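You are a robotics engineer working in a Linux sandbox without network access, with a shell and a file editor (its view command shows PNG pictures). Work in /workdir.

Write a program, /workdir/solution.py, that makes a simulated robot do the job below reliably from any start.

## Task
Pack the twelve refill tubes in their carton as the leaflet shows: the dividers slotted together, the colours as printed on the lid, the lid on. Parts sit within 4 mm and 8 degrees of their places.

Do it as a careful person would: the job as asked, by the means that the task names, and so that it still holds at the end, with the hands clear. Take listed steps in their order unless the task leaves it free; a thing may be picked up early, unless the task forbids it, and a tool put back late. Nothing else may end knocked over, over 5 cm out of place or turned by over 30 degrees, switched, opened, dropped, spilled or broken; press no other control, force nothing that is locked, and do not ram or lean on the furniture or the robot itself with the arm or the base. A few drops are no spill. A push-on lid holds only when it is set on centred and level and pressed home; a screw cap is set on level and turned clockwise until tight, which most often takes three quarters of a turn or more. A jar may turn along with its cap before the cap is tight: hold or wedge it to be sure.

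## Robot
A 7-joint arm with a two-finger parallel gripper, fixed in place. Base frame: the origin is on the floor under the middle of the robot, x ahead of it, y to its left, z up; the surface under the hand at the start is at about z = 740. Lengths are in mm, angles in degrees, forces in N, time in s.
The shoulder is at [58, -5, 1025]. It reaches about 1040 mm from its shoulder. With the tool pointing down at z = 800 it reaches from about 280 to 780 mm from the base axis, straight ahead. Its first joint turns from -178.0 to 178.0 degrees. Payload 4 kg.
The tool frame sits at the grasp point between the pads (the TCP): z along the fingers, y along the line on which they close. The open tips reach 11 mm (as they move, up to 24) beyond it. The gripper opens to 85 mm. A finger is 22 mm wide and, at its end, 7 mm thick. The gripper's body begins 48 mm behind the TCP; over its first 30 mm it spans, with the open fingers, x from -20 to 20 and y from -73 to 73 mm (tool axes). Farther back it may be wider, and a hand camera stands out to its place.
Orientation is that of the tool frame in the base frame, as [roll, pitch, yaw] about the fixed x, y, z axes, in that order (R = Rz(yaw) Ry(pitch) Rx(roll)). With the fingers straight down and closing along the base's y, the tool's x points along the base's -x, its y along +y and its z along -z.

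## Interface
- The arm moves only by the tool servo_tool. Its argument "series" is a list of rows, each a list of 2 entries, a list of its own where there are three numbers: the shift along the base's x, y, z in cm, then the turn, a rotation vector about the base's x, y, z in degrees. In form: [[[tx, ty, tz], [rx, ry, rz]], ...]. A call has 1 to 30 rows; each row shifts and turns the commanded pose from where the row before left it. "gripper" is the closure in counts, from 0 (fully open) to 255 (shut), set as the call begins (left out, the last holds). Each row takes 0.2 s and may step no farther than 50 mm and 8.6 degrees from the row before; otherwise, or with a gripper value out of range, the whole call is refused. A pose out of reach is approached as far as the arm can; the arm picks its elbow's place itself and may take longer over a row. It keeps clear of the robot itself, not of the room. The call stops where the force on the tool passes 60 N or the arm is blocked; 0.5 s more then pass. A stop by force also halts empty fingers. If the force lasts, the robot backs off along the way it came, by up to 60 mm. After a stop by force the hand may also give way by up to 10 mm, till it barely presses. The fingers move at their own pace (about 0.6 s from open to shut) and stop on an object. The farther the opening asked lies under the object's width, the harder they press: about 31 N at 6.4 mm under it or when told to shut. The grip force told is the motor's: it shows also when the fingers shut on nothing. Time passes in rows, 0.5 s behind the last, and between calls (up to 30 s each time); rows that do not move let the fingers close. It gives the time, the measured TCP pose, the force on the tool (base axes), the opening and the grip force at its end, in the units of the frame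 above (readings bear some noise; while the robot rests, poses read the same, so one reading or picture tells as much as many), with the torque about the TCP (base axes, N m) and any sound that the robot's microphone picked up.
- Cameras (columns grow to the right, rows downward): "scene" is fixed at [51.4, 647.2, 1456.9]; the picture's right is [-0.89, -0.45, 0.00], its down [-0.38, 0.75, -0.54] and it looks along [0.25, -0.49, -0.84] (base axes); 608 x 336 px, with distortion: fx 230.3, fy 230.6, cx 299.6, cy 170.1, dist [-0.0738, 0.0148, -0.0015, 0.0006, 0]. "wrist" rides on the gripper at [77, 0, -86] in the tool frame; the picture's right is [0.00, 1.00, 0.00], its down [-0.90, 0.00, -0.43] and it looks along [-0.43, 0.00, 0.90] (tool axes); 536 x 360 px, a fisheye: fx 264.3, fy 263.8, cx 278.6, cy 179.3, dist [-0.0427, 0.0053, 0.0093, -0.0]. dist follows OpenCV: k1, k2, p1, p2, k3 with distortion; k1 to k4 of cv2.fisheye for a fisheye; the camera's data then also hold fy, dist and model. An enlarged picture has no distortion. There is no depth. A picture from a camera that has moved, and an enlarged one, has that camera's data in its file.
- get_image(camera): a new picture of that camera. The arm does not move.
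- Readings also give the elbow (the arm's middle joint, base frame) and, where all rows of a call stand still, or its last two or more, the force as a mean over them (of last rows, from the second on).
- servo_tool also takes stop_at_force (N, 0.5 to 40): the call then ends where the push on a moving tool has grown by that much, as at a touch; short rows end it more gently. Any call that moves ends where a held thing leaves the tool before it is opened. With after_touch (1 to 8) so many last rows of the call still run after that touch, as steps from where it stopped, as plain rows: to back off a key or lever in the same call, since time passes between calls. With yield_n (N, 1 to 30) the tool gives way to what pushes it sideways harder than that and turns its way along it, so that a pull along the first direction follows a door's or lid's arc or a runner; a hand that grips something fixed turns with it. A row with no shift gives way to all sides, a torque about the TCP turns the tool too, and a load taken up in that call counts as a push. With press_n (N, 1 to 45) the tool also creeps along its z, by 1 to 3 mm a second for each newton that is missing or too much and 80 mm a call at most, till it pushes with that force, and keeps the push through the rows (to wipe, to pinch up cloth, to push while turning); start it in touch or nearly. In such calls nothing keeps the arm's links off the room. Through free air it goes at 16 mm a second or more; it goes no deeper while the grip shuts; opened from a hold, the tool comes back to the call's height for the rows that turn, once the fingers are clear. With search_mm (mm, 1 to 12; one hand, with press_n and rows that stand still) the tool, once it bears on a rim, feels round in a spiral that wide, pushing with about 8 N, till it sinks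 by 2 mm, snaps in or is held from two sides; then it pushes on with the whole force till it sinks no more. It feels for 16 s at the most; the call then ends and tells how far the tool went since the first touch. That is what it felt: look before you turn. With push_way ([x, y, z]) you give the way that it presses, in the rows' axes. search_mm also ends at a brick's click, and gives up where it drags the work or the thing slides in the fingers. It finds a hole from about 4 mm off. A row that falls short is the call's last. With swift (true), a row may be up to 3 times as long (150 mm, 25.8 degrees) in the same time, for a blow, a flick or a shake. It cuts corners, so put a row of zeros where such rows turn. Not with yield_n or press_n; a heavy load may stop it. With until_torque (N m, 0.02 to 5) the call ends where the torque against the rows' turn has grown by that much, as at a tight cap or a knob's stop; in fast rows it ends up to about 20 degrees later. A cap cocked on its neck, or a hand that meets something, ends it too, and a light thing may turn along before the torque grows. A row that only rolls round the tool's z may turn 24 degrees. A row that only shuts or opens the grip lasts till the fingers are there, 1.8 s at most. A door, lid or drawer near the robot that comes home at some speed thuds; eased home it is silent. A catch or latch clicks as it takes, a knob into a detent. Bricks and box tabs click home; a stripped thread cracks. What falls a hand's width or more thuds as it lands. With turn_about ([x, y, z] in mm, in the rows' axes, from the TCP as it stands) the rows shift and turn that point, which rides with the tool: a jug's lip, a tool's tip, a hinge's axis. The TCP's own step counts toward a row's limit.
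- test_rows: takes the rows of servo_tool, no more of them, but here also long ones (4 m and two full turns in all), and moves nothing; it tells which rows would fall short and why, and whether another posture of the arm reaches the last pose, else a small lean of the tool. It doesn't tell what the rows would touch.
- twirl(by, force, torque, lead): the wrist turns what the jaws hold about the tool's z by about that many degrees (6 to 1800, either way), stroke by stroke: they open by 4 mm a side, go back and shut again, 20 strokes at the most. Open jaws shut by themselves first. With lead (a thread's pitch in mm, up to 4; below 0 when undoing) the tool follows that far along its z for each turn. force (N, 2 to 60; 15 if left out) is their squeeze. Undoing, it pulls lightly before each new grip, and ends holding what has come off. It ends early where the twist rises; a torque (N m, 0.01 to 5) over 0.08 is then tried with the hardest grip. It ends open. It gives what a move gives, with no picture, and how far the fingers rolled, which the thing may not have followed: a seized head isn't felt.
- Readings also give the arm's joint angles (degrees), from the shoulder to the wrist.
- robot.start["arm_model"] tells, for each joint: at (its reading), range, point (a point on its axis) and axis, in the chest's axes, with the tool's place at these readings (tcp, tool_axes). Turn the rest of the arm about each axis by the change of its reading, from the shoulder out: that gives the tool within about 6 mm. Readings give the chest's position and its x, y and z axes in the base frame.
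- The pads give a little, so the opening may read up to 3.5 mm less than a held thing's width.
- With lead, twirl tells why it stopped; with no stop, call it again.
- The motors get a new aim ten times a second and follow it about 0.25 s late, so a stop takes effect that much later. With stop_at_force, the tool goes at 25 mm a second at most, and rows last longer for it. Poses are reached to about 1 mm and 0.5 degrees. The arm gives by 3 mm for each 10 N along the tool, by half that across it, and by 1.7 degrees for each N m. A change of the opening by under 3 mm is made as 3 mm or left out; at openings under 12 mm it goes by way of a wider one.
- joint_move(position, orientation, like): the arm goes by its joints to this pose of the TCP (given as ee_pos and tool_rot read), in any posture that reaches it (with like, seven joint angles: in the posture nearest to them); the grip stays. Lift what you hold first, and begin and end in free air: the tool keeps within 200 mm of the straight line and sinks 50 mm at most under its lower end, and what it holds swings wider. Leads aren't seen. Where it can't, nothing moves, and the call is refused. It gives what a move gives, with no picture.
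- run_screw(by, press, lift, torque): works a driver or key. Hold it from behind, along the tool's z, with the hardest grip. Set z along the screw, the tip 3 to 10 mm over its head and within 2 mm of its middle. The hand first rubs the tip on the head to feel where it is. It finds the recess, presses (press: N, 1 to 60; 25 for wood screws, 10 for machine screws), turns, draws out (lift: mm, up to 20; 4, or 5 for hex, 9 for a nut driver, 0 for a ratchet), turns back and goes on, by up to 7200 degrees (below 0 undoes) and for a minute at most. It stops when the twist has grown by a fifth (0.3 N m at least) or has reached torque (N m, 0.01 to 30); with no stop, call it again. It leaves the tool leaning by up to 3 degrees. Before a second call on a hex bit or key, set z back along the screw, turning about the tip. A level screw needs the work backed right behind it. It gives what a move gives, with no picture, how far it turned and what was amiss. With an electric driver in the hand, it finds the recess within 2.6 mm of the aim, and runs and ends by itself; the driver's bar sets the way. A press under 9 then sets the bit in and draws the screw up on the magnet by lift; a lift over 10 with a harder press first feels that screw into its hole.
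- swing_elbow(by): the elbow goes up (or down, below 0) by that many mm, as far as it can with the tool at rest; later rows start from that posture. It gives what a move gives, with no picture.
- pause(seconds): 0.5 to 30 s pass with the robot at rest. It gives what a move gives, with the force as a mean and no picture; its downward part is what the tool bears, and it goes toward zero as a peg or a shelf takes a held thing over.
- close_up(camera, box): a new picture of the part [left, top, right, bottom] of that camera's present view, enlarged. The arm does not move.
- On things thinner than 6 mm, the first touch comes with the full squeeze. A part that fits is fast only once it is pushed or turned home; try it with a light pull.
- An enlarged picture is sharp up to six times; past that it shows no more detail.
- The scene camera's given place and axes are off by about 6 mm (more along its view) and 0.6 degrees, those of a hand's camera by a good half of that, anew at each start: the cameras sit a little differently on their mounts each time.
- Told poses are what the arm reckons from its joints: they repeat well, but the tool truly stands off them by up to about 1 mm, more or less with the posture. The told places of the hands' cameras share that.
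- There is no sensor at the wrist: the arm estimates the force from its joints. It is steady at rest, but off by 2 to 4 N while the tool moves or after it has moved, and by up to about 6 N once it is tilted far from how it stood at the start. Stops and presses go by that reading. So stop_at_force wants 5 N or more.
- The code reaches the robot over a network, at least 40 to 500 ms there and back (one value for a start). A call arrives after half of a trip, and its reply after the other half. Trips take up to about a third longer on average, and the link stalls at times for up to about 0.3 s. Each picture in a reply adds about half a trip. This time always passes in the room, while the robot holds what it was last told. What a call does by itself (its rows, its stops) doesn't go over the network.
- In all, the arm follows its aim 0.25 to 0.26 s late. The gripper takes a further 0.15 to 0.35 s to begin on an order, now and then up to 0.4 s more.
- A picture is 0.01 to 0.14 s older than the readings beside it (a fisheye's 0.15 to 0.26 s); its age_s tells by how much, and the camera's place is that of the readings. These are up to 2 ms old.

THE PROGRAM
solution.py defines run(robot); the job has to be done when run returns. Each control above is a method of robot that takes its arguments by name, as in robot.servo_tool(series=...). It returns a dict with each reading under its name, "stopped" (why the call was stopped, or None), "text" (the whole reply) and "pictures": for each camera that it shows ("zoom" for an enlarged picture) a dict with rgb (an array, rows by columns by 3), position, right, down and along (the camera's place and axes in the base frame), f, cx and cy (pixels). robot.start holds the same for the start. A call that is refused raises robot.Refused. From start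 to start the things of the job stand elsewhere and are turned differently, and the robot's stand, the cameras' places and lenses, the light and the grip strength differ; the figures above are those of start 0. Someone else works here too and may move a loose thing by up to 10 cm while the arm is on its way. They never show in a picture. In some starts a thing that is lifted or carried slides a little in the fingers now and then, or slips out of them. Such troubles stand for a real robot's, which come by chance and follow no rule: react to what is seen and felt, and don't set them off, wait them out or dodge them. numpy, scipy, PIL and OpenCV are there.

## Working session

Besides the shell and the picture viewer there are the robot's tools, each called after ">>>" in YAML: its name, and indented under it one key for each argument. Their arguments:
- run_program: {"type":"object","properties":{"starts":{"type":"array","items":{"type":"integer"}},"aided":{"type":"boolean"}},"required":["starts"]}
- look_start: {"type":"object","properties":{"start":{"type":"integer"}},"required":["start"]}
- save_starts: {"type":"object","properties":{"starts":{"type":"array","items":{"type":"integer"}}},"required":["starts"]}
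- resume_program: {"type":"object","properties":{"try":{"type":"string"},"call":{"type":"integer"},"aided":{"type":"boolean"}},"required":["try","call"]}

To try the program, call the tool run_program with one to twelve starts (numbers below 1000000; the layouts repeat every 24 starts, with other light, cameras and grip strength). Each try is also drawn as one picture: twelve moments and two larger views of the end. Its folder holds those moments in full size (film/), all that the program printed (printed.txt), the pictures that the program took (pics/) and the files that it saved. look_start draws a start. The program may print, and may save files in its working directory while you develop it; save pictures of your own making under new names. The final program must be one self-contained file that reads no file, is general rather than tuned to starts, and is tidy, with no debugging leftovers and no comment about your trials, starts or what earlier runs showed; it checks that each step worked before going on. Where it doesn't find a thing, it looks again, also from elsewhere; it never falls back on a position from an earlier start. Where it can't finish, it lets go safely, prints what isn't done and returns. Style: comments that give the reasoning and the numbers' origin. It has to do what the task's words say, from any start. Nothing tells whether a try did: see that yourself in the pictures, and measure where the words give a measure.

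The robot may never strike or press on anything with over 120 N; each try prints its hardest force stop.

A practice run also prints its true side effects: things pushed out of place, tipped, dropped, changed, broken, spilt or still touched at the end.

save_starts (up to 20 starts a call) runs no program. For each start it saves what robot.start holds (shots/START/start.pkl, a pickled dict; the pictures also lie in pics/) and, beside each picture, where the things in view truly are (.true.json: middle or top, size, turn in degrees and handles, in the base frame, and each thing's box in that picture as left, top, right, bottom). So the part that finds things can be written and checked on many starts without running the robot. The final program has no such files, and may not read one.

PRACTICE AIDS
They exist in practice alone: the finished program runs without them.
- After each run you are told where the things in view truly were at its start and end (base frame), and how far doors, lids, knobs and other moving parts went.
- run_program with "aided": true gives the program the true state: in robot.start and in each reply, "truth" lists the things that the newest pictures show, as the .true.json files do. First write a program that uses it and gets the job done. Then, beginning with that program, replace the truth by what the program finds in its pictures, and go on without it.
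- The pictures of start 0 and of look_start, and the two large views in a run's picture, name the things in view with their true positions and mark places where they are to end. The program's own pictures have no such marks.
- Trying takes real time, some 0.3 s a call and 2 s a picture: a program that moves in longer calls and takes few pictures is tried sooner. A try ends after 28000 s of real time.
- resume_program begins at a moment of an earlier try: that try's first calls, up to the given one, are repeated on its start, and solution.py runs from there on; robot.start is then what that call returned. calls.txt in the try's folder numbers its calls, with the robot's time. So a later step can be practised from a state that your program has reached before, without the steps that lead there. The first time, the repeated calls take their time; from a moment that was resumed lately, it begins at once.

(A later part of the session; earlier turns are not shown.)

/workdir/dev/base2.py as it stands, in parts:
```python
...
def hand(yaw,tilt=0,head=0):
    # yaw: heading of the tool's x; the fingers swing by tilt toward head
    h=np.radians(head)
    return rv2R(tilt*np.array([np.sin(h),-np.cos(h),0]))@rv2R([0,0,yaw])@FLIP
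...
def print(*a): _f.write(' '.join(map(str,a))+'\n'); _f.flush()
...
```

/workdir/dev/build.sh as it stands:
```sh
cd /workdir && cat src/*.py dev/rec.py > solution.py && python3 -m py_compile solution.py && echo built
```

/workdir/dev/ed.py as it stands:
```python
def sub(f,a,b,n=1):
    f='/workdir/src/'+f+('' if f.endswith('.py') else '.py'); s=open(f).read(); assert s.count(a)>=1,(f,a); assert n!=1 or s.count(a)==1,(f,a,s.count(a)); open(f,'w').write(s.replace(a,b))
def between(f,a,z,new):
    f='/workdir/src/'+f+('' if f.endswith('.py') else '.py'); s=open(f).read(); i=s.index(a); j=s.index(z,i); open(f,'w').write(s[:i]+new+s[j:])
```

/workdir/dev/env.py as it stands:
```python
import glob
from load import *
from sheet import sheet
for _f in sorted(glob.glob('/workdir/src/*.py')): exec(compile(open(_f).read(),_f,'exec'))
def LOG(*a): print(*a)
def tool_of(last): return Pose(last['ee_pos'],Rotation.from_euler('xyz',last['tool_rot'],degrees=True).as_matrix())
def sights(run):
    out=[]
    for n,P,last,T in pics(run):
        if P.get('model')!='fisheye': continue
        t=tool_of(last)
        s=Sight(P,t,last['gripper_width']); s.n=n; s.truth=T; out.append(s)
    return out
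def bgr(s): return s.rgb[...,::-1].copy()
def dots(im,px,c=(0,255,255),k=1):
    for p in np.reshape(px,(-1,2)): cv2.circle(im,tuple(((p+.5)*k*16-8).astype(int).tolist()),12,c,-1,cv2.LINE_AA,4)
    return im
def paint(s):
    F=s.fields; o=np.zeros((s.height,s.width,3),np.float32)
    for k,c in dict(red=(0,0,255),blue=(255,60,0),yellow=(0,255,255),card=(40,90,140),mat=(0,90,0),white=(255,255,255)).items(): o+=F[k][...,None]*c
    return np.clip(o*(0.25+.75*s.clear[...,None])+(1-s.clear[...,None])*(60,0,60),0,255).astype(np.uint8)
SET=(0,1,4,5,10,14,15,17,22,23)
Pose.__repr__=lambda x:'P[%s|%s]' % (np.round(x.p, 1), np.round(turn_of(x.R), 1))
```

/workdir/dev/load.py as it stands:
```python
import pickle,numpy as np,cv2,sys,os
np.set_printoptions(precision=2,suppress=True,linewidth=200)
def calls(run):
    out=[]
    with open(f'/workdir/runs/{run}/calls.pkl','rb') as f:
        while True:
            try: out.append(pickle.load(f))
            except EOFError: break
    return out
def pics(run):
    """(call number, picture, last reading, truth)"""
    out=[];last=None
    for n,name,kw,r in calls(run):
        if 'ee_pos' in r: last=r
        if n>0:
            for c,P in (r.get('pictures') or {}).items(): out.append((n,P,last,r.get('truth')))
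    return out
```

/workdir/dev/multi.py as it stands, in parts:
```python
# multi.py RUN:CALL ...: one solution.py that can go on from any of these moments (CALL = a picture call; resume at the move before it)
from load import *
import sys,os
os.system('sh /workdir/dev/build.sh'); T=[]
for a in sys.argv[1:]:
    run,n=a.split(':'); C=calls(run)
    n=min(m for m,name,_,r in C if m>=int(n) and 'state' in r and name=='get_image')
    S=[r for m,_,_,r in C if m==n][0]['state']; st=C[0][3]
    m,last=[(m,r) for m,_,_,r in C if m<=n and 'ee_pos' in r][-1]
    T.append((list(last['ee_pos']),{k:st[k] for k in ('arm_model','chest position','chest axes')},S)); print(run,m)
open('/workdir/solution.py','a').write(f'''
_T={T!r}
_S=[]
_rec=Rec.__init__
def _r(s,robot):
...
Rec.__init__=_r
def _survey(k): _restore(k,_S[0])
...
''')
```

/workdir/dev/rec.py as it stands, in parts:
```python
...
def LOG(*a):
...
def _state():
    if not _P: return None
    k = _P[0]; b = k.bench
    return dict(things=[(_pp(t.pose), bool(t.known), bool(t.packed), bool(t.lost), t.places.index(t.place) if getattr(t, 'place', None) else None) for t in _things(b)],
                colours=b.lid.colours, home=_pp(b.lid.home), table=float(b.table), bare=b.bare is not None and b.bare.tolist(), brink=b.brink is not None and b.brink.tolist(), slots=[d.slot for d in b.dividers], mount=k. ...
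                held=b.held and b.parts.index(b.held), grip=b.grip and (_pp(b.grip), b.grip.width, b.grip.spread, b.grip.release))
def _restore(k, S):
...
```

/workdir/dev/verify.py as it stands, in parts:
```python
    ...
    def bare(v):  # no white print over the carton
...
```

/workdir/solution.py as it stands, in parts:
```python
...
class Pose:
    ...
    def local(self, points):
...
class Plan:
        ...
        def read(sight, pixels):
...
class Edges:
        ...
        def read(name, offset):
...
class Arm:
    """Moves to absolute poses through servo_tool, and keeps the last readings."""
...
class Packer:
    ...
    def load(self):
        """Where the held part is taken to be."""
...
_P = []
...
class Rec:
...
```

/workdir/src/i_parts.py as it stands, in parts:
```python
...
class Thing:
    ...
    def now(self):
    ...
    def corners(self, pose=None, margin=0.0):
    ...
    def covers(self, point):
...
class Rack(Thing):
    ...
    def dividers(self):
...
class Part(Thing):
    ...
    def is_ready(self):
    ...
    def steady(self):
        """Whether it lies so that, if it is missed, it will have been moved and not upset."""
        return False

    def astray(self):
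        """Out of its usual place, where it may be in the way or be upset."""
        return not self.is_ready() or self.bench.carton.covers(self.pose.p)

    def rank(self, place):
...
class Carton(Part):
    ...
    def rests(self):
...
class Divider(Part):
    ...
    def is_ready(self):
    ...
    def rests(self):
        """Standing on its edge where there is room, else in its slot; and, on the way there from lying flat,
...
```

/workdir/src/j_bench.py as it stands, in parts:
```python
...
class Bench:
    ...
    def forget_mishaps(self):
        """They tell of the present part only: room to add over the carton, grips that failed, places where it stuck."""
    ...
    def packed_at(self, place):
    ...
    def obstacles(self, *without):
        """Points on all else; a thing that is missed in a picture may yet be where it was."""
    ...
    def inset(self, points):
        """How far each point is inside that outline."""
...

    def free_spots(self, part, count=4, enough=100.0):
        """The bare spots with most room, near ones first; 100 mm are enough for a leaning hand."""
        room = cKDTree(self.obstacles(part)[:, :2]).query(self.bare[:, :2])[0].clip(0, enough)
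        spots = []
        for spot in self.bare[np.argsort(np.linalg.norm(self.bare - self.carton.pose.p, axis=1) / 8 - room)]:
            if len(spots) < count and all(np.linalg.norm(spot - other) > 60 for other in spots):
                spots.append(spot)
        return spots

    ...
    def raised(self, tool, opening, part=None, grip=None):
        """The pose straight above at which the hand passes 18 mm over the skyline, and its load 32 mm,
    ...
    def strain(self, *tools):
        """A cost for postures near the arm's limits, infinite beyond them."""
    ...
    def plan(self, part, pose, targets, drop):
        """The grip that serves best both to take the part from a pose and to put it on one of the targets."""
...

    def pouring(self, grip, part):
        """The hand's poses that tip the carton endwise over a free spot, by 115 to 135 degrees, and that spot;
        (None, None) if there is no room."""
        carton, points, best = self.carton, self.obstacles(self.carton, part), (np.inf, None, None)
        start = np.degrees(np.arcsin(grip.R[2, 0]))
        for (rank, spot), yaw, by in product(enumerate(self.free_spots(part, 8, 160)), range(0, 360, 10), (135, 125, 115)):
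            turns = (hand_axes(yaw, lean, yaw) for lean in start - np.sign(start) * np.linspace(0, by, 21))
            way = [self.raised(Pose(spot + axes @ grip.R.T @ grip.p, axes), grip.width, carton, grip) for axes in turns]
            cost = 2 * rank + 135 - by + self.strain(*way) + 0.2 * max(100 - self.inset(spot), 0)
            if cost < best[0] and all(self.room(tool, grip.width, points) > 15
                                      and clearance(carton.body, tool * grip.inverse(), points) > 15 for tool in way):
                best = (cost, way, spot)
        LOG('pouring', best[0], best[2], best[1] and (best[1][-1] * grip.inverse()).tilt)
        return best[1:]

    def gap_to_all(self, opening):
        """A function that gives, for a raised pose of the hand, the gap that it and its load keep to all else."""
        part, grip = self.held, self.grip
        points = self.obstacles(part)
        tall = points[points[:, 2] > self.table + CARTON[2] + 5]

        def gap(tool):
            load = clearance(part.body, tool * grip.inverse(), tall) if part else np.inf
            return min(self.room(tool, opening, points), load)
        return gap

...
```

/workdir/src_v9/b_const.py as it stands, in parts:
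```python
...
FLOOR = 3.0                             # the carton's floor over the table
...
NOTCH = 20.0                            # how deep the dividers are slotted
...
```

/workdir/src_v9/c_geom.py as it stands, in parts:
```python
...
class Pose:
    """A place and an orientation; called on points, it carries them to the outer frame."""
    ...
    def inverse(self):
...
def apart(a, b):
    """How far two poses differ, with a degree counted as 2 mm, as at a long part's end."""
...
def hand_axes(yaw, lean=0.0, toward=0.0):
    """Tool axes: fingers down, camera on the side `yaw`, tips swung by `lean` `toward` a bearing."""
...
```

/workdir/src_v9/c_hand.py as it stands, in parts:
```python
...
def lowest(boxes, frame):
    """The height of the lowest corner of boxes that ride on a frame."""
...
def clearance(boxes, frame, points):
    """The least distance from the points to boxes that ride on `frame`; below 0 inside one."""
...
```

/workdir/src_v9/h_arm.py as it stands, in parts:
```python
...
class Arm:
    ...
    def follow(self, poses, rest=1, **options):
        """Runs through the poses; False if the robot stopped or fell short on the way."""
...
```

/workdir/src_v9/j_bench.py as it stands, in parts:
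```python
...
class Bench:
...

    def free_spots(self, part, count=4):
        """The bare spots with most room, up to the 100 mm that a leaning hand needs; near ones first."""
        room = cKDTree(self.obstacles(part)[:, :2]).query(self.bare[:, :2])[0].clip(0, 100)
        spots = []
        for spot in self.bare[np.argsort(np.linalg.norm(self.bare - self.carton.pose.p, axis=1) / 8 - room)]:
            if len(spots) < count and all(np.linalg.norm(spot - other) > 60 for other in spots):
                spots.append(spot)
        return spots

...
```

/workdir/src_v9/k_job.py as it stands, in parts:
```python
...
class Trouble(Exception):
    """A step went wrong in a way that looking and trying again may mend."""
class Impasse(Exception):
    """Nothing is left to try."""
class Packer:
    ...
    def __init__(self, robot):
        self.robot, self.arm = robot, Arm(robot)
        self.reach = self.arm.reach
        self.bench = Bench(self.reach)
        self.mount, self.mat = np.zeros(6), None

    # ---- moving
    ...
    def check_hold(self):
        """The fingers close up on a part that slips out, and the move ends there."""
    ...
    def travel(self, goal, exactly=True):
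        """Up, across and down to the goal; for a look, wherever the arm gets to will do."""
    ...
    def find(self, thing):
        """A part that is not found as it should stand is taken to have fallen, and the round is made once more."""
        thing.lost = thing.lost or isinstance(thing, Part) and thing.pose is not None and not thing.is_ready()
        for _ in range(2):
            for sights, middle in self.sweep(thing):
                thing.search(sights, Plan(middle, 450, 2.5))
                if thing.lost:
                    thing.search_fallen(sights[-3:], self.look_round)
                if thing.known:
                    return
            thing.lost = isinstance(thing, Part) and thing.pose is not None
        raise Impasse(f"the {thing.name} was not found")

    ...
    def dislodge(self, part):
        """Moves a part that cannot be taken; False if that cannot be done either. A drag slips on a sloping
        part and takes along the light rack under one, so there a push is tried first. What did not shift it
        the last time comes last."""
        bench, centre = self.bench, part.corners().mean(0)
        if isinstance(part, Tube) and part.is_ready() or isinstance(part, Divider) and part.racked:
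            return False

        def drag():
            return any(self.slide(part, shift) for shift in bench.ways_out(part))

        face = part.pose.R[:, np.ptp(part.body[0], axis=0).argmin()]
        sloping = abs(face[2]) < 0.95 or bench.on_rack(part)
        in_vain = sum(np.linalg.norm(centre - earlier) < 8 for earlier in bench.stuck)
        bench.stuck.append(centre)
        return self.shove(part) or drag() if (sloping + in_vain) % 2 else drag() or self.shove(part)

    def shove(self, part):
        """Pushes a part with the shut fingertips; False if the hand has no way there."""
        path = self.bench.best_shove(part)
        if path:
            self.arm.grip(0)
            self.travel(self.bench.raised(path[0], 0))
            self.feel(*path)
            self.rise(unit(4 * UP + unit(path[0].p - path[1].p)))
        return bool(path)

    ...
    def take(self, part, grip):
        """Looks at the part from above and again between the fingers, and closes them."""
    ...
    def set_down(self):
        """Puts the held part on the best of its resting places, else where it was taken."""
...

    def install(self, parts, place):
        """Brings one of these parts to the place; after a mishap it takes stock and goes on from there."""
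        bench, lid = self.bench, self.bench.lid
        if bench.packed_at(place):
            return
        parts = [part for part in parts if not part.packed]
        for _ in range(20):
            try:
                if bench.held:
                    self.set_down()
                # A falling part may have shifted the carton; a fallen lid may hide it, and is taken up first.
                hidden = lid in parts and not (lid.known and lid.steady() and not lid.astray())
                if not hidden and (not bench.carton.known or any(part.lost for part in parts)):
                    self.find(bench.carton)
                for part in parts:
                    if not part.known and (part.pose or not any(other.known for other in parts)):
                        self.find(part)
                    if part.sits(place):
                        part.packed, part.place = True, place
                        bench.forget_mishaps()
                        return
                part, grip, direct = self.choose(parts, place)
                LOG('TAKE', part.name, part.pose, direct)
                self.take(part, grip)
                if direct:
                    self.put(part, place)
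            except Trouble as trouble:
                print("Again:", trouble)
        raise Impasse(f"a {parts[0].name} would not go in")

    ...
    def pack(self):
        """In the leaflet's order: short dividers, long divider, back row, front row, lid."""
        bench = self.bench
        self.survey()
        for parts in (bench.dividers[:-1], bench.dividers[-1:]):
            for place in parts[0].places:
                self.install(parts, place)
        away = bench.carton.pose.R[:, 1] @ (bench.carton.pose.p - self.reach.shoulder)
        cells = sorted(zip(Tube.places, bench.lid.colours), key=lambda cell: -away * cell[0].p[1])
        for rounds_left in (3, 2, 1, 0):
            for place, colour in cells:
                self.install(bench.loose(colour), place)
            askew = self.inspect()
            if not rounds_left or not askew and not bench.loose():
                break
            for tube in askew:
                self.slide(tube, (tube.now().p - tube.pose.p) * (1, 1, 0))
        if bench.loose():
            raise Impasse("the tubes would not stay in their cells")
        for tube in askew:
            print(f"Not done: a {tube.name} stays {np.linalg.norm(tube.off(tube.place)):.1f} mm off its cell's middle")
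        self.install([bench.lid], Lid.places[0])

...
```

```bash
cd /workdir/dev; cat > /tmp/e3.py <<'EOF'
from ed import *
sub('k_job','''        self.mount, self.mat = np.zeros(6), None
''','''        self.mount, self.mat, self.tipped = np.zeros(6), None, 0
''')
sub('k_job','''        """A part that is not found as it should stand is taken to have fallen, and the round is made once more."""
        thing.lost = thing.lost or isinstance(thing, Part) and thing.pose is not None and not thing.is_ready()
''','''        """A part that is not found as it should stand is taken to have fallen, and the round is made once more.
        A short divider that still does not show may lie behind a wall of the carton."""
        thing.lost = thing.lost or thing.pose is not None and not thing.is_ready()
''')
sub('k_job','''            thing.lost = isinstance(thing, Part) and thing.pose is not None
        raise Impasse''','''            thing.lost = thing.pose is not None
        if thing.lost and self.tip_out(thing):
            raise Trouble(f"the {thing.name} may have lain hidden in the carton")
        raise Impasse''')
sub('k_job','''        part and takes along the light rack under one, so there a push is tried first. What did not shift it
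        the last time comes last."""''','''        part and takes along the light rack under one, so there a push is tried first. What did not shift it
        the last time comes last. Down between the walls, either would only move the carton."""''')
sub('k_job','''            return False

        def drag():''','''            return False
        sunk = lowest(part.body, part.pose) < bench.table + FLOOR + NOTCH
        if bench.carton.covers(centre) and (sunk or len(bench.stuck) >= 2) and self.tip_out(part):
            return True

        def drag():''')
sub('k_job','''    def shove(self, part):''','''    def tip_out(self, stray):
        """Empties the carton over a free spot and sets it back, having stood the packed dividers aside. This is
        for a short divider only, as nothing else is in the carton then; False if it cannot be done."""
        bench, arm, carton = self.bench, self.arm, self.bench.carton
        grip = stray.name == "short divider" and self.tipped < 3 and bench.plan(carton, carton.pose, [carton.pose], 0.0)
        if not grip:
            return False
        for divider in (divider for divider in bench.dividers if divider.packed):
            divider.pose, divider.packed = divider.now(), False
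            by_faces = bench.plan(divider, divider.pose, *next(bench.rests(divider)))
            if by_faces:
                self.take(divider, by_faces)
                self.set_down()
        self.tipped += 1
        way, spot = bench.pouring(grip, stray)
        if not way:
            return False
        self.take(carton, grip)
        for divider in bench.dividers:
            if divider is stray or carton.covers(divider.corners().mean(0)):
                divider.pose, divider.known, divider.lost = Pose(spot), False, True
        self.travel(way[0])
        arm.follow(way + way[-1:] * 5)
        arm.follow(way[np.argmin([apart(arm.tool, tool) for tool in way])::-1])
        self.check_hold()
        self.set_down()
        bench.forget_mishaps()
        return True

    def shove(self, part):''')
sub('k_job','''        parts = [part for part in parts if not part.packed]
        for _ in range(20):
            try:
''','''        for _ in range(20):
            parts = [part for part in kind if not part.packed]
            try:
''')
sub('k_job','''    def install(self, parts, place):
        """Brings one of these parts to the place;''','''    def install(self, kind, place):
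        """Brings one of this kind of parts to the place;''')
sub('k_job','''        raise Impasse(f"a {parts[0].name} would not go in")''','''        raise Impasse(f"a {kind[0].name} would not go in")''')
sub('k_job','''        for parts in (bench.dividers[:-1], bench.dividers[-1:]):
            for place in parts[0].places:
                self.install(parts, place)
''','''        for kind in (bench.dividers[:-1], bench.dividers[-1:]):
            while not all(divider.packed for divider in kind):  # tipping the carton out empties places again
                self.install(kind, next(place for place in kind[0].places if not bench.packed_at(place)))
''')
EOF
PYTHONPATH=. python3 /tmp/e3.py; sed -i 's/held=b.held and b.parts.index(b.held)/held=b.held and _things(b).index(b.held)/; s/b.held, b.grip = b.parts\[S\[.held.\]\]/b.held, b.grip = _things(b)[S["held"]]/' rec.py; grep -n "held" rec.py; python3 story.py 072_start168 20 40 | cut -c1-220 | head -50; python3 story.py 072_start1022 85 100 | cut -c1-220 | head -40;  python3 story.py 065_start140 | cut -c1-200 | head -30;  python3 story.py 065_start144 | cut -c1-200 | head -30
```

```text
19:                held=b.held and _things(b).index(b.held), grip=b.grip and (_pp(b.grip), b.grip.width, b.grip.spread, b.grip.release))
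30:    if S['held'] is not None: b.held, b.grip = _things(b)[S["held"]], Grip(P(S['grip'][0]), *S['grip'][1:])
20 TAKE sd (263 454 791|0. 0. 63) True
29 ! sd slipped out of the fingers
37 hunt sd (530 419 799|76 88 125) 0.25
89 ! sd slipped out of the fingers
97 hunt sd (702 246 744|53 -82 -88) 0.40
0 way fault [1, 2, 2, 2, 2, 2, 2, 2, 2, 2, 2, 2, 2, 2, 2, 2, 2, 2, 2, 2]
23 TAKE sd (122 426 790|0. 0. 40) True
36 has left 156 0.0
39 TAKE sd (101 451 790|0. 0. 40) True
47 ! sd slipped out of the fingers
59 TAKE sd (100 449 790|0. 0. 40) True
72 has left 191 0.0
75 TAKE sd (80 475 790|0. 0. 40) True
84 DROP sd
86 ! sd slipped out of the fingers
98 hunt sd (267 438 747|36 -92 -105) 0.39
104 hunt sd (266 438 742|42 -96 -101) 0.39
104 fallen (267 438 745|34 -86 -108) [59 22 10 29] [68 48 28 31] 0.61
104 SLIDE sd [-12 27 0. ] [-12 27 0. ] (281 424 778|76 162 0.) (array([0., 0., 0.]), 129)
114 ! sd could not be taken where it lay
126 hunt sd (287 429 742|85 38 35) 0.25
130 hunt sd (259 456 740|51 -118 -82) 0.36
136 hunt sd (286 428 746|77 33 38) 0.33
136 fallen (286 430 731|103 47 28) [17 61 26 4] [48 68 31 28] 0.24
138 hunt sd (285 431 757|59 26 41) 0.38
144 hunt sd (258 455 741|41 -99 -100) 0.34
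144 fallen (259 456 746|34 -83 -110) [57 14 5 29] [69 48 28 31] 0.53
146 hunt sd (286 438 781|-50 51 -132) 0.26
152 hunt sd (259 456 742|41 -95 -100) 0.29
154 hunt sd (285 435 765|49 23 42) 0.20
156 hunt sd (216 480 806|-4 6 -125) 0.27
162 hunt sd (147 351 788|28 10 57) 0.29
164 hunt sd (117 588 807|-16 2 -51) 0.28
170 hunt sd (186 444 816|-4 6 -124) 0.19
172 hunt sd (310 518 798|-3 4 142) 0.26
20 TAKE sd (263 455 790|0. 0. 64) True
33 has left 217 0.0
36 TAKE sd (234 469 790|0. 0. 63) True
45 DROP sd
47 ! sd slipped out of the fingers
55 hunt sd (510 453 767|72 53 12) 0.50
61 hunt sd (509 453 767|70 51 12) 0.54
61 fallen (508 453 767|70 53 13) [43 45 12 18] [64 66 12 33] 0.88
61 TAKE sd (508 453 770|70 53 13) False
69 ! fingers closed to 0 mm on the sd
75 hunt sd (524 435 768|70 53 12) 0.45
81 hunt sd (523 437 774|-70 80 -127) 0.42
81 fallen (518 429 769|74 53 11) [42 60 23 3] [69 69 33 33] 0.80
81 shove (518 429 768|74 53 11) inf
81 SLIDE sd [-50 -48 0. ] [-50 -48 0. ] (504 443 799|167 66 0.) (array([0., 0., 0.]), 43)
90 ! sd could not be taken where it lay
100 hunt sd (436 403 776|-5 -95 -97) 0.30
106 hunt sd (433 396 797|-37 -59 -111) 0.29
110 hunt sd (359 472 818|-3 -16 118) 0.44
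117 hunt sd (440 409 787|-20 -91 -93) 0.34
117 fallen (442 409 781|-17 -92 -91) [22 29 11 9] [31 47 22 12] 0.74
117 TAKE sd (457 372 779|82 54 -16) False
125 ! fingers closed to 0 mm on the sd
131 hunt sd (429 404 775|0.5 -111 -86) 0.26
137 hunt sd (450 370 777|76 43 2) 0.30
141 hunt sd (355 477 814|12 -8 -59) 0.41
147 hunt sd (461 378 776|81 53 -19) 0.37
147 fallen (468 378 766|82 45 -0.) [51 27 5 11] [65 38 5 22] 0.76
147 shove (468 378 769|82 45 -0.) inf
147 SLIDE sd [-60 34 0. ] [-60 34 0. ] (477 407 790|173 46 0.) (array([0., 0., 0.]), 30)
```

```bash
cd /workdir/dev; cat > /tmp/e4.py <<'EOF'
from ed import *
sub('k_job','''            if divider is stray or carton.covers(divider.corners().mean(0)):''','''            if divider is stray or divider.pose and carton.covers(divider.corners().mean(0)):''')
EOF
PYTHONPATH=. python3 /tmp/e4.py; cat >> multi.py <<'EOF'
open('/workdir/solution.py','a').write('''
_install = Packer.install
def _inst(k, parts, place):
    if parts and not isinstance(parts[0], Divider): raise Impasse('dividers done')
    _install(k, parts, place)
Packer.install = _inst
''' if os.environ.get('DIV') else '')
EOF
DIV=1 python3 multi.py 072_start168:30 072_start1022:90 065_start140:87 065_start144:48; grep -n "#2[89] \|#3[0-3] " ../runs/072_start168/log.txt | cut -c1-150
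```

```text
built
072_start168 30
072_start1022 90
065_start140 87
065_start144 48
59:  #28 servo 9  t62 265.0 454.5 881.6 | -179 0 64 F 0 1 -2 w 2.9 g15 q 51 37 -22 89 15 56 -13 
60:  #29 servo 9  t65 527.7 435.6 879.9 | 179 0 42 F 0 0 0 w 0.00 g14 q 37 54 -14 52 12 74 -6 stopped in row 9: the held thing left the tool; the comm
62:  #30 servo 7  t67 482.1 405.1 1061.5 | -180 -34 43 F 0 1 -2 w 0.00 g15 q 30 17 -18 94 11 34 -9 
63:  #31 get_image wrist
67:  #32 servo 18  t73 536.9 382.5 927.1 | 179 0 -37 F 0 0 0 w 0.00 g14 q 39 46 2 57 -1 76 -74 
68:  #33 get_image wrist
```

>>> resume_program:
  try: "072_start168"
  call: 30
  aided: true

```text
start 168: the program ran to its end; ended at 2658 s after 1123 calls; force stops 0; side effects: none; picture: runs/073_start168/film.png
truly, at the start (base frame, mm): tube carton middle [468.0, 501.0, 775.0], turned -47.0 degrees; short divider middle [149.0, 510.0, 770.0], turned 64.0 degrees; short divider middle [177.0, 496.0, 770.0], turned 64.0 degrees; short divider middle [206.0, 482.0, 770.0], turned 64.0 degrees; short divider middle [235.0, 468.0, 770.0], turned 64.0 degrees; short divider middle [264.0, 454.0, 770.0], turned 64.0 degrees; long divider middle [201.0, 640.0, 770.0], turned -45.0 degrees; red refill tube middle [595.0, 362.0, 770.0], turned 30.0 degrees; blue refill tube middle [668.0, 13.0, 770.0], turned -82.0 degrees; yellow refill tube middle [827.0, 397.0, 770.0], turned -45.0 degrees; yellow refill tube middle [441.0, 320.0, 770.0], turned -85.0 degrees; red refill tube middle [409.0, 391.0, 770.0], turned 156.0 degrees; blue refill tube middle [716.0, 138.0, 770.0], turned 23.0 degrees; blue refill tube middle [560.0, 216.0, 770.0], turned -140.0 degrees; red refill tube middle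 [499.0, 112.0, 770.0], turned 149.0 degrees; yellow refill tube middle [333.0, 312.0, 770.0], turned 88.0 degrees
truly, at the end (base frame, mm): tube carton middle [456.0, 463.0, 777.0], turned -36.0 degrees; short divider middle [152.0, 508.0, 770.0], turned 64.0 degrees; short divider middle [57.0, 587.0, 760.0], turned 90.0 degrees; short divider middle [492.0, 436.0, 764.0], turned 54.0 degrees; short divider middle [528.0, 411.0, 764.0], turned 54.0 degrees; short divider middle [362.0, 460.0, 741.0], turned 64.0 degrees; long divider middle [201.0, 640.0, 770.0], turned -45.0 degrees; red refill tube middle [595.0, 362.0, 770.0], turned 30.0 degrees; blue refill tube middle [668.0, 13.0, 770.0], turned -82.0 degrees; yellow refill tube middle [827.0, 397.0, 770.0], turned -45.0 degrees; yellow refill tube middle [441.0, 320.0, 770.0], turned -85.0 degrees; red refill tube middle [409.0, 391.0, 770.0], turned 156.0 degrees; blue refill tube middle [716.0, 138.0, 770.0], turned 23.0 degrees; blue refill tube middle [560.0, 216.0, 770.0], turned -140.0 degrees; red refill tube middle [499.0, 112.0, 770.0], turned 149.0 degrees; yellow refill tube middle [333.0, 312.0, 770.0], turned 88.0 degrees
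Again: the fingers closed to 0 mm on the short divider
Again: the short divider may have lain hidden in the carton
Again: the short divider could not be taken where it lay
Again: the short divider could not be taken where it lay
Again: the short divider could not be taken where it lay
Again: the short divider missed its place, 1 mm short of home
Again: the short divider missed its place, 1 mm short of home
Again: the short divider missed its place, 1 mm short of home
Again: the short divider missed its place, 2 mm short of home
Again: the short divider missed its place, 1 mm short of home
Again: the short divider missed its place, 2 mm short of home
Again: the short divider missed its place, 1 mm short of home
Again: the short divider missed its place, 4 mm short of home
Again: the short divider missed its place, 2 mm short of home
Again: the short divider missed its place, 2 mm short of home
Again: the short divider missed its place, 2 mm short of home
Again: the short divider missed its place, 2 mm short of home
Again: the short divider missed its place, 2 mm short of home
Again: the short divider missed its place, 2 mm short of home
Again: the short divider missed its place, 1 mm short of home
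Again: the short divider missed its place, 1 mm short of home
Again: the short divider missed its place, 2 mm short of home
Again: the short divider missed its place, 1 mm short of home
Again: the short divider missed its place, 2 mm short of home
Again: the short divider missed its place, 1 mm short of home
Stopped (Impasse): a short divider would not go in
Not packed: short divider, short divider, short divider, long divider, red tube, red tube, red tube, red tube, blue tube, blue tube, blue tube, blue tube, yellow tube, yellow tube, yellow tube, yellow tube, lid
```

```bash
cd /workdir/dev; python3 story.py 073_start168 0 420 | cut -c1-200 | head -90
```

```text
8 hunt sd (533 401 779|64 62 -7) 0.27
15 hunt sd (508 417 814|-57 -40 -104) 0.27
19 hunt sd (388 508 845|1 -18 131) 0.36
25 hunt sd (524 394 789|58 72 -22) 0.37
25 fallen (534 403 780|67 63 -4) [28 39 16 8] [30 48 22 21] 0.89
25 TAKE sd (534 403 781|67 63 -4) False
33 ! fingers closed to 0 mm on the sd
39 hunt sd (453 414 815|41 -9 -45) 0.26
45 hunt sd (449 436 789|27 -6 -45) 0.28
49 hunt sd (399 490 825|27 14 -48) 0.28
55 hunt sd (540 398 781|74 65 -17) 0.36
55 fallen (541 398 775|81 63 -14) [20 27 1 12] [40 48 22 22] 0.75
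57 hunt sd (382 506 832|14 -14 -46) 0.28
64 hunt sd (553 404 765|76 54 9) 0.28
66 hunt sd (524 413 826|-12 60 51) 0.24
68 hunt sd (548 423 807|17 50 21) 0.23
70 hunt sd (408 463 811|-38 -36 128) 0.22
72 hunt sd (547 415 785|16 -37 -132) 0.28
78 hunt sd (486 414 800|49 -14 -44) 0.26
80 hunt sd (570 380 801|-2 29 -136) 0.19
82 hunt sd (538 426 768|35 -71 -126) 0.23
84 hunt sd (369 600 804|0.9 -0.2 -137) 0.28
90 hunt sd (374 534 791|11 20 132) 0.26
92 hunt sd (376 605 811|0.9 20 35) 0.42
98 hunt sd (452 432 795|-8 -19 132) 0.28
100 hunt sd (380 588 795|19 19 36) 0.43
106 hunt sd (434 461 827|-24 -9 137) 0.25
108 hunt sd (357 595 770|39 -80 -116) 0.29
115 hunt sd (434 459 819|-14 -14 134) 0.29
117 hunt sd (373 383 822|58 -3 -11) 0.19
119 hunt sd (383 380 807|62 -8 -5) 0.19
121 hunt sd (428 367 759|76 -12 0.6) 0.25
128 hunt sd (444 449 825|14 -23 127) 0.27
134 hunt sd (513 419 793|-21 -77 -84) 0.31
134 fallen (509 418 783|-0.7 -81 -98) [31 20 14 2] [52 53 22 33] 0.57
138 hunt sd (421 468 831|22 -34 126) 0.35
144 hunt sd (520 427 796|-76 17 67) 0.37
144 fallen (524 432 775|-4 -85 -91) [32 31 7 6] [51 51 22 28] 0.44
146 hunt sd (453 446 806|9 -1 -46) 0.28
152 hunt sd (453 451 793|11 24 132) 0.29
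154 hunt sd (527 413 815|-66 -19 -105) 0.24
156 hunt sd (410 466 796|38 -11 -44) 0.23
158 hunt sd (366 515 779|46 -8 -44) 0.28
164 hunt sd (461 446 793|17 26 133) 0.32
164 fallen (459 447 796|10 24 131) [22 48 5 0] [67 72 16 18] 0.19
166 hunt sd (562 421 795|-1 -38 -121) 0.29
172 hunt sd (437 457 821|-13 -12 135) 0.33
172 fallen (475 426 795|12 -3 -45) [56 12 7 13] [72 69 33 26] 0.57
174 hunt sd (542 422 777|22 -59 -123) 0.35
181 hunt sd (476 417 823|15 5 -48) 0.29
183 hunt sd (545 410 790|28 -41 -139) 0.23
185 hunt sd (373 599 806|7 5 42) 0.32
191 hunt sd (426 481 791|17 21 134) 0.26
193 hunt sd (377 607 812|-31 -2 -143) 0.44
199 hunt sd (446 438 792|20 -1 -48) 0.25
201 hunt sd (376 607 814|-0.3 22 33) 0.45
208 hunt sd (387 521 794|13 23 132) 0.25
210 hunt sd (392 575 779|55 23 37) 0.33
216 hunt sd (382 586 790|-21 30 -137) 0.28
218 hunt sd (393 575 777|59 33 27) 0.23
220 hunt sd (508 415 760|49 109 111) 0.19
222 hunt sd (420 418 765|59 -26 -41) 0.17
222 pouring 9 [357 446 741] 135
228 has left 206 0.0
234 SET DOWN carton (465 502 741|0. 0. 133) 0.00
242 ! sd may have lain hidden in the carton
260 hunt sd (404 506 741|78 53 53) 0.42
266 hunt sd (405 503 745|75 47 53) 0.41
266 fallen (370 520 741|52 -82 -88) [36 19 0 33] [59 59 33 33] 0.69
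270 hunt sd (384 498 791|-32 82 78) 0.40
276 hunt sd (367 519 741|59 -85 -82) 0.43
276 fallen (370 520 740|53 -84 -86) [35 19 0 33] [53 52 33 33] 0.69
276 pouring 9 [357 446 741] 135
282 has left 212 0.0
288 SET DOWN carton (466 501 741|0. 0. 133) 0.00
296 ! sd could not be taken where it lay
304 hunt sd (368 520 741|60 -86 -83) 0.42
310 hunt sd (369 521 741|60 -87 -82) 0.40
310 fallen (407 505 739|74 54 48) [20 29 33 0] [59 57 33 33] 0.53
314 hunt sd (368 520 745|62 -85 -84) 0.39
321 hunt sd (371 520 746|58 -85 -92) 0.41
321 fallen (371 520 741|52 -82 -88) [34 18 0 33] [59 59 33 33] 0.71
323 hunt sd (368 520 743|56 -85 -82) 0.40
329 hunt sd (372 521 744|58 -87 -90) 0.40
329 fallen (407 505 738|82 54 49) [19 36 33 0] [59 59 33 33] 0.73
331 hunt sd (433 444 787|49 2 -47) 0.31
337 hunt sd (367 519 743|62 -86 -83) 0.31
337 fallen (371 521 743|49 -79 -91) [24 19 0 19] [37 50 33 22] 0.45
339 hunt sd (387 495 790|-27 84 77) 0.30
345 hunt sd (367 520 741|58 -82 -83) 0.43
```

View /workdir/runs/073_start168/film.png

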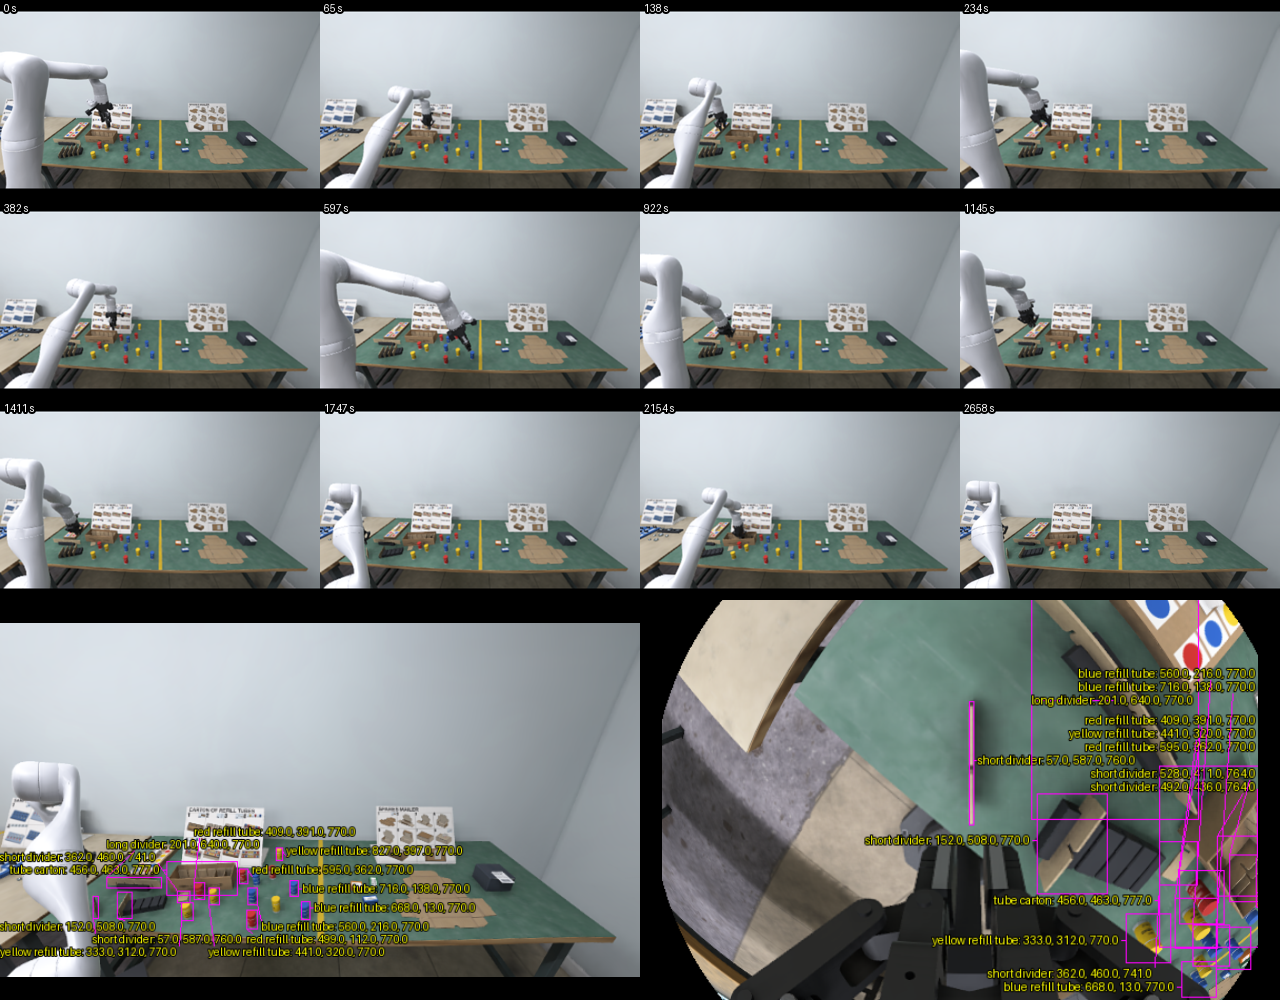

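```bash
cd /workdir/dev; cat tr.py; grep -n "#22[2-9] \|#23[0-9] \|#24[0-2] " ../runs/073_start168/log.txt | cut -c1-170; python3 tr.py 073_start168 'short divider' 222 245 | cut -c1-260
```

```text
# tr.py RUN name n1 n2: true poses of things of that name in the pictures between these calls, when they change
from load import *
run,name,a,b=sys.argv[1],sys.argv[2],int(sys.argv[3]),int(sys.argv[4])
old=set()
for n,P,last,T in pics(run):
    if a<=n<=b:
        now=['%s(%d,%d,%d y%d t%d z%d-%d)'%(('holder' if 'holder' in t['name'] else ''),*t['centre'],t['yaw'],t['tilt'],*t['foot_top_z']) for t in T or [] if name in t['name']]
        new=[x for x in now if x not in old]; old|=set(now)
        if new: print(n,*new)
644:  #222 get_image wrist
654:  #223 servo 1 grip=203 t638 -6.0 374.4 1021.3 | 179 0 100 F 0 0 0 w 16.9 g0 q 63 17 -48 97 13 71 -13 
655:  #224 servo 15  t642 420.1 476.7 914.2 | -179 40 133 F 0 1 -2 w 17.3 g0 q 61 61 -27 46 55 101 51 
656:  #225 get_image wrist
659:  #226 servo 2  t643 417.5 479.0 914.4 | 179 40 133 F 2 1 -1 w 17.3 g0 q 61 61 -27 47 56 100 50 
660:  #227 servo 27 stop=8 t649 417.3 478.1 811.7 | -179 40 133 F 0 0 0 w 17.3 g0 q 60 68 -27 51 57 93 43 
661:  #228 get_image wrist
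664:  #229 servo 1 grip=255 t650 417.3 478.2 812.0 | -179 40 133 F 1 0 0 w 2.9 g16 q 60 68 -27 51 57 93 43 
665:  #230 servo 10  t653 417.2 479.1 914.3 | -179 40 133 F 2 2 -4 w 2.9 g15 q 61 61 -27 46 55 101 51 
666:  #231 servo 30  t660 335.3 423.5 913.7 | 179 40 -9 F -1 0 -4 w 2.9 g16 q 33 52 -14 63 -19 89 -49 
667:  #232 servo 4  t661 381.8 494.6 914.0 | -180 40 -9 F 0 0 -2 w 2.9 g16 q 38 66 -13 32 -20 104 -57 
668:  #233 servo 27  t667 305.0 507.5 947.5 | -2 -85 172 F 3 1 -3 w 2.9 g15 q 112 71 31 79 59 82 -139 
669:  #234 servo 22  t672 382.8 494.7 914.9 | 179 40 -10 F 0 3 0 w 2.9 g16 q 38 66 -12 31 -21 105 -57 
671:  #235 servo 30  t679 366.4 409.9 914.6 | -179 40 134 F 1 0 -4 w 2.9 g15 q 58 51 -30 71 52 95 38 
672:  #236 servo 4  t680 417.4 477.9 915.1 | -179 40 134 F 0 -1 -1 w 2.9 g15 q 61 61 -27 46 55 101 51 
673:  #237 get_image wrist
675:  #238 servo 2  t682 416.9 479.0 914.8 | -179 40 133 F 0 -1 -1 w 2.9 g16 q 61 61 -27 47 55 101 51 
676:  #239 servo 28 stop=8 t688 417.3 478.2 818.5 | -180 40 133 F 2 2 0 w 2.9 g16 q 60 68 -26 51 57 93 44 stopped in row 28: the force on the tool changed by as much as w
677:  #240 servo 1 grip=218 t689 417.2 478.2 818.3 | -179 40 133 F 2 2 -1 w 11.9 g0 q 60 68 -26 51 57 93 44 
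678:  #241 servo 5  t690 417.7 478.2 855.5 | -180 40 133 F 2 2 -4 w 11.9 g0 q 60 65 -27 50 56 96 46 
679:  #242 get_image wrist
222 (150,510,770 y64 t0 z750-790) (178,496,770 y64 t0 z750-790) (207,482,770 y64 t0 z750-790) (236,468,770 y64 t0 z750-790) (540,421,766 y44 t90 z743-788)
237 (387,512,741 y67 t90 z740-743)
242 (388,513,741 y67 t90 z740-743)
```

```bash
cd /workdir/dev; cat > /tmp/e5.py <<'EOF'
from ed import *
between('j_bench','''    def pouring(self, grip, part):''','''    def gap_to_all''','''    def pouring(self, grip, part):
        """The hand's poses that tip the carton endwise over a free spot, by 115 to 135 degrees, and that spot;
        (None, None) if there is no room. A divider reaches up to 140 mm from the spot when it has landed, and
        must not lie where the carton is set back."""
        carton, points, best = self.carton, self.obstacles(self.carton, part), (np.inf, None, None)
        spots = [spot for spot in self.free_spots(part, 40) if clearance(carton.body, carton.pose, [spot]) > 150]
        start = np.degrees(np.arcsin(grip.R[2, 0]))
        for (rank, spot), yaw, by in product(enumerate(spots[:8]), range(0, 360, 10), (135, 125, 115)):
            turns = (hand_axes(yaw, lean, yaw) for lean in start - np.sign(start) * np.linspace(0, by, 21))
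            way = [self.raised(Pose(spot + axes @ grip.R.T @ grip.p, axes), grip.width, carton, grip) for axes in turns]
            cost = 2 * rank + 135 - by + self.strain(*way) + 0.3 * max(120 - self.inset(spot), 0)
            if cost < best[0] and all(self.room(tool, grip.width, points) > 15
                                      and clearance(carton.body, tool * grip.inverse(), points) > 15 for tool in way):
                best = (cost, way, spot)
        LOG('pouring', best[0], best[2], best[1] and (best[1][-1] * grip.inverse()).tilt)
        return best[1:]

''')
sub('j_bench','''    def free_spots(self, part, count=4, enough=100.0):
        """The bare spots with most room, near ones first; 100 mm are enough for a leaning hand."""
        room = cKDTree(self.obstacles(part)[:, :2]).query(self.bare[:, :2])[0].clip(0, enough)
''','''    def free_spots(self, part, count=4):
        """The bare spots with most room, up to the 100 mm that a leaning hand needs; near ones first."""
        room = cKDTree(self.obstacles(part)[:, :2]).query(self.bare[:, :2])[0].clip(0, 100)
''')
EOF
PYTHONPATH=. python3 /tmp/e5.py; sh build.sh; time python3 t79.py $(ls -d ../runs/058_start* ../runs/057_start* ../runs/056_start* 2>/dev/null| xargs -n1 basename) 2>&1 | grep -v "^plan\|^pour" | cut -c1-200
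```

```text
built
056_start109 None None False None None
057_start111 None None False None None
058_start112 [15.72 51.5  71.8 ] [647.8  102.6  740.18] (161, 92) [[64, 49, -30, 99, 48], [164, 79, 29, 73, 99], [188, 85, 76, 103, 152]] 946.0
058_start113 [-8.36 51.5  72.74] [642.87  85.68 740.22] (115, 105) [[91, 58, 14, 87, 136], [239, 97, -49, 63, 69], [261, 101, -87, 106, 13]] 967.0
058_start114 [-15.72  51.5   71.8 ] [187.51 456.2  740.63] (108, 64) [[89, 58, -29, 96, 45], [188, 85, 29, 71, 101], [211, 90, 74, 103, 156]] 947.0
058_start115 [15.72 51.5  71.8 ] [614.18 104.49 740.36] (198, 100) [[92, 59, -29, 95, 44], [194, 86, 29, 70, 101], [218, 92, 74, 102, 157]] 946.0
058_start116 [ -9.28 -51.5   71.8 ] [487.79 206.37 740.13] (190, 61) [[122, 68, -33, 87, 49], [169, 80, 28, 74, 109], [166, 80, 72, 106, 151]] 928.0
058_start117 [-15.72 -51.5   71.8 ] [526.39 235.96 741.23] (137, 68) [[45, 41, 31, 103, -52], [144, 74, -29, 75, -98], [169, 80, -78, 103, -148]] 947.0
058_start118 [15.72 51.5  71.8 ] [643.22  84.93 739.82] (64, 60) [[76, 53, -31, 97, 48], [165, 79, 29, 73, 101], [184, 84, 75, 104, 151]] 946.0
058_start119 [15.72 51.5  71.8 ] [ -28.48 -591.06  740.28] (123, 104) [[58, 46, -30, 101, 48], [169, 80, 29, 71, 98], [198, 87, 77, 102, 153]] 946.0
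058_start120 [15.72 51.5  71.8 ] [621.86 182.91 739.97] (167, 53) [[76, 53, -31, 96, 48], [164, 79, 29, 74, 101], [181, 83, 75, 104, 151]] 946.0
058_start121 [15.72 51.5  71.8 ] [557.95 331.79 740.73] (232, 100) [[84, 56, -32, 93, 51], [143, 74, 28, 78, 104], [149, 75, 74, 108, 146]] 947.0
058_start122 [-15.72  51.5   71.8 ] [490.9  293.15 739.68] (155, 40) [[45, 41, -31, 103, 51], [149, 75, 29, 74, 98], [176, 82, 78, 103, 150]] 946.0
058_start123 [ -9.28 -51.5   71.8 ] [476.43 362.52 738.94] (295, 51) [[37, 37, -33, 102, 56], [122, 68, 28, 75, 99], [135, 71, 81, 103, 144]] 927.0
real	0m22.221s
user	0m21.853s
sys	0m0.316s
```

```bash
cd /workdir/dev; python3 t79.py 056_start109 057_start111 | cut -c1-200; cat > drop2.py <<'EOF'

# ======== development only: opens the fingers once over the carton, to practise the recovery
_SEED, _LIMIT = SEED, 420
_st = {}
_ga = Rec.__getattr__
def _dropper(s, name):
    call = _ga(s, name)
    if s.n > _LIMIT and name == 'get_image': raise Impasse('LIMIT')
    if name != 'servo_tool': return call
    def servo(**kw):
        k = _P[0]; b = k.bench; part = b.held; rows = kw['series']
        if not _st:
            rng = np.random.default_rng(int(abs(sum(s.start['ee_pos'])) * 10) + int(s.start['pictures']['wrist']['rgb'].sum() % 1000) + _SEED)
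            _st.update(k=int(rng.choice((0, 1, 1, 2, 2, 3, 4))), rng=rng, part=None)
        if (part is not None and part.name == 'short divider' and _st['part'] is None and set(kw) == {'series'} and len(rows) > 2
                and sum(p.packed for p in b.parts) >= _st['k']):
            p = k.load().p + 10 * np.cumsum([r[0] for r in rows], 0)
            over = [i for i in range(len(rows)) if (np.abs(b.carton.pose.local(p[i]))[:2] < (120, 42)).all()]
            if over:
                m = over[min(int(_st['rng'].integers(0, 2)), len(over) - 1)]
                _st['part'] = part
                call(series=rows[:m + 1] + [Arm.STILL])
                spin = float(_st['rng'].choice((0, 30, 60, 90))) * (-1 if k.arm.last['joint angles'][6] < 0 else 1)
                if spin: call(series=[[[0, 0, 0], [0, 0, spin / 12]]] * 12 + [Arm.STILL])
                LOG('DROP', part.name, spin)
                call(series=[Arm.STILL] * 2, gripper=220)
                r = dict(call(series=[Arm.STILL], gripper=255)); r['stopped'] = 'dropped'
                return r
        return call(**kw)
    return servo
Rec.__getattr__ = _dropper
_install = Packer.install
def _inst(k, parts, place):
    if _st.get('part') and _st['part'].packed and not any(d.lost or d.pose and not d.packed and not d.racked for d in k.bench.dividers):
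        raise Impasse('RECOVERED %s tipped %d' % ([int(d.packed) for d in k.bench.dividers], k.tipped))
    if parts[0].name != 'short divider': raise Impasse('dividers done')
    _install(k, parts, place)
Packer.install = _inst
def _run2(robot, _r=run):
    import builtins
    out = []
    old = builtins.print
    builtins.print = lambda *a: out.append(' '.join(map(str, a)))
    try: _r(robot)
    finally:
        builtins.print = old
        print(len(out), 'lines;', [l for l in out if l.startswith('Stopped')])
run = _run2
EOF
cat > h2.sh <<'EOF'
cd /workdir; sh dev/build.sh; sed "s/= SEED/= ${1:-0}/" dev/drop2.py >> solution.py; python3 -c "import ast;ast.parse(open('solution.py').read())"
EOF
sh h2.sh 1
```

```text
plan carton P[[344.5 584.5 741.7]|[  0.    0.  124.8]] inf None None
056_start109 None None False None None
plan carton P[[337.2 506.3 740. ]|[  0.    0.  137.6]] inf None None
057_start111 None None False None None
built
```

```bash
cd /workdir/dev; L=""; for l in 4 5 6 7 8 9 10 11 12 13 14 15; do for d in $(ls -dr ../runs/0[456]*_start*); do s=${d##*start}; b=$(basename $d); if [ $((s % 24)) = $l ] && [ -f $d/calls.pkl ] && grep -q "search leaflet" $d/log.txt; then L="$L $b"; break; fi; done; done; echo $L; python3 t79.py $L 2>&1 | grep -v "^plan\|^pour" | cut -c1-200
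```

```text
062_start124 062_start125 062_start126 062_start127 062_start128 067_start1017 062_start130 062_start131 062_start132 062_start133 062_start134 062_start135
062_start124 [-15.72  51.5   71.8 ] [420.63 300.36 741.1 ] (111, 78) [[103, 62, -31, 92, 47], [177, 82, 29, 74, 104], [189, 85, 72, 105, 153]] 947.0
062_start125 [15.72 51.5  71.8 ] [ 454.11 -165.24  740.26] (148, 68) [[160, 78, 33, 83, -45], [190, 85, -23, 75, -107], [188, 85, -61, 104, -148]] 963.0
062_start126 [15.72 51.5  71.8 ] [517.81 366.35 739.99] (322, 87) [[78, 54, -30, 97, 48], [169, 80, 29, 73, 101], [189, 85, 75, 104, 152]] 946.0
062_start127 [15.72 51.5  71.8 ] [548.95 146.02 741.32] (143, 93) [[57, 46, 31, 100, -50], [155, 77, -29, 74, -99], [179, 83, -77, 103, -150]] 947.0
062_start128 [15.72 51.5  71.8 ] [605.68 230.34 740.05] (191, 41) [[58, 46, -29, 102, 47], [178, 82, 29, 70, 97], [211, 90, 78, 101, 156]] 946.0
067_start1017 [-15.72  51.5   71.8 ] [589.56 247.78 740.09] (139, 64) [[93, 59, 32, 93, -49], [159, 78, -28, 76, -104], [167, 80, -73, 106, -149]] 946.0
062_start130 [-15.72 -51.5   71.8 ] [576.71 282.45 740.89] (207, 58) [[75, 53, -30, 97, 48], [167, 80, 29, 73, 101], [187, 85, 75, 104, 152]] 947.0
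062_start131 [15.72 51.5  71.8 ] [633.53 105.13 740.57] (200, 100) [[75, 53, -30, 98, 47], [177, 82, 29, 72, 100], [202, 88, 75, 103, 154]] 946.0
062_start132 [15.72 51.5  71.8 ] [641.46  86.09 741.03] (164, 91) [[77, 54, -30, 97, 48], [167, 80, 29, 73, 101], [186, 85, 75, 104, 152]] 947.0
062_start133 [-15.72 -51.5   71.8 ] [123.29 499.17 740.58] (91, 102) [[78, 54, 32, 94, -51], [142, 73, -28, 78, -103], [149, 75, -74, 107, -146]] 946.0
062_start134 [-15.72  51.5   71.8 ] [498.25 199.83 740.88] (99, 108) [[81, 55, -30, 97, 46], [182, 83, 29, 71, 101], [206, 89, 75, 103, 155]] 947.0
062_start135 [15.72 51.5  71.8 ] [571.6  244.45 740.58] (227, 70) [[106, 63, -31, 91, 47], [175, 82, 28, 74, 105], [184, 84, 71, 106, 152]] 946.0
```

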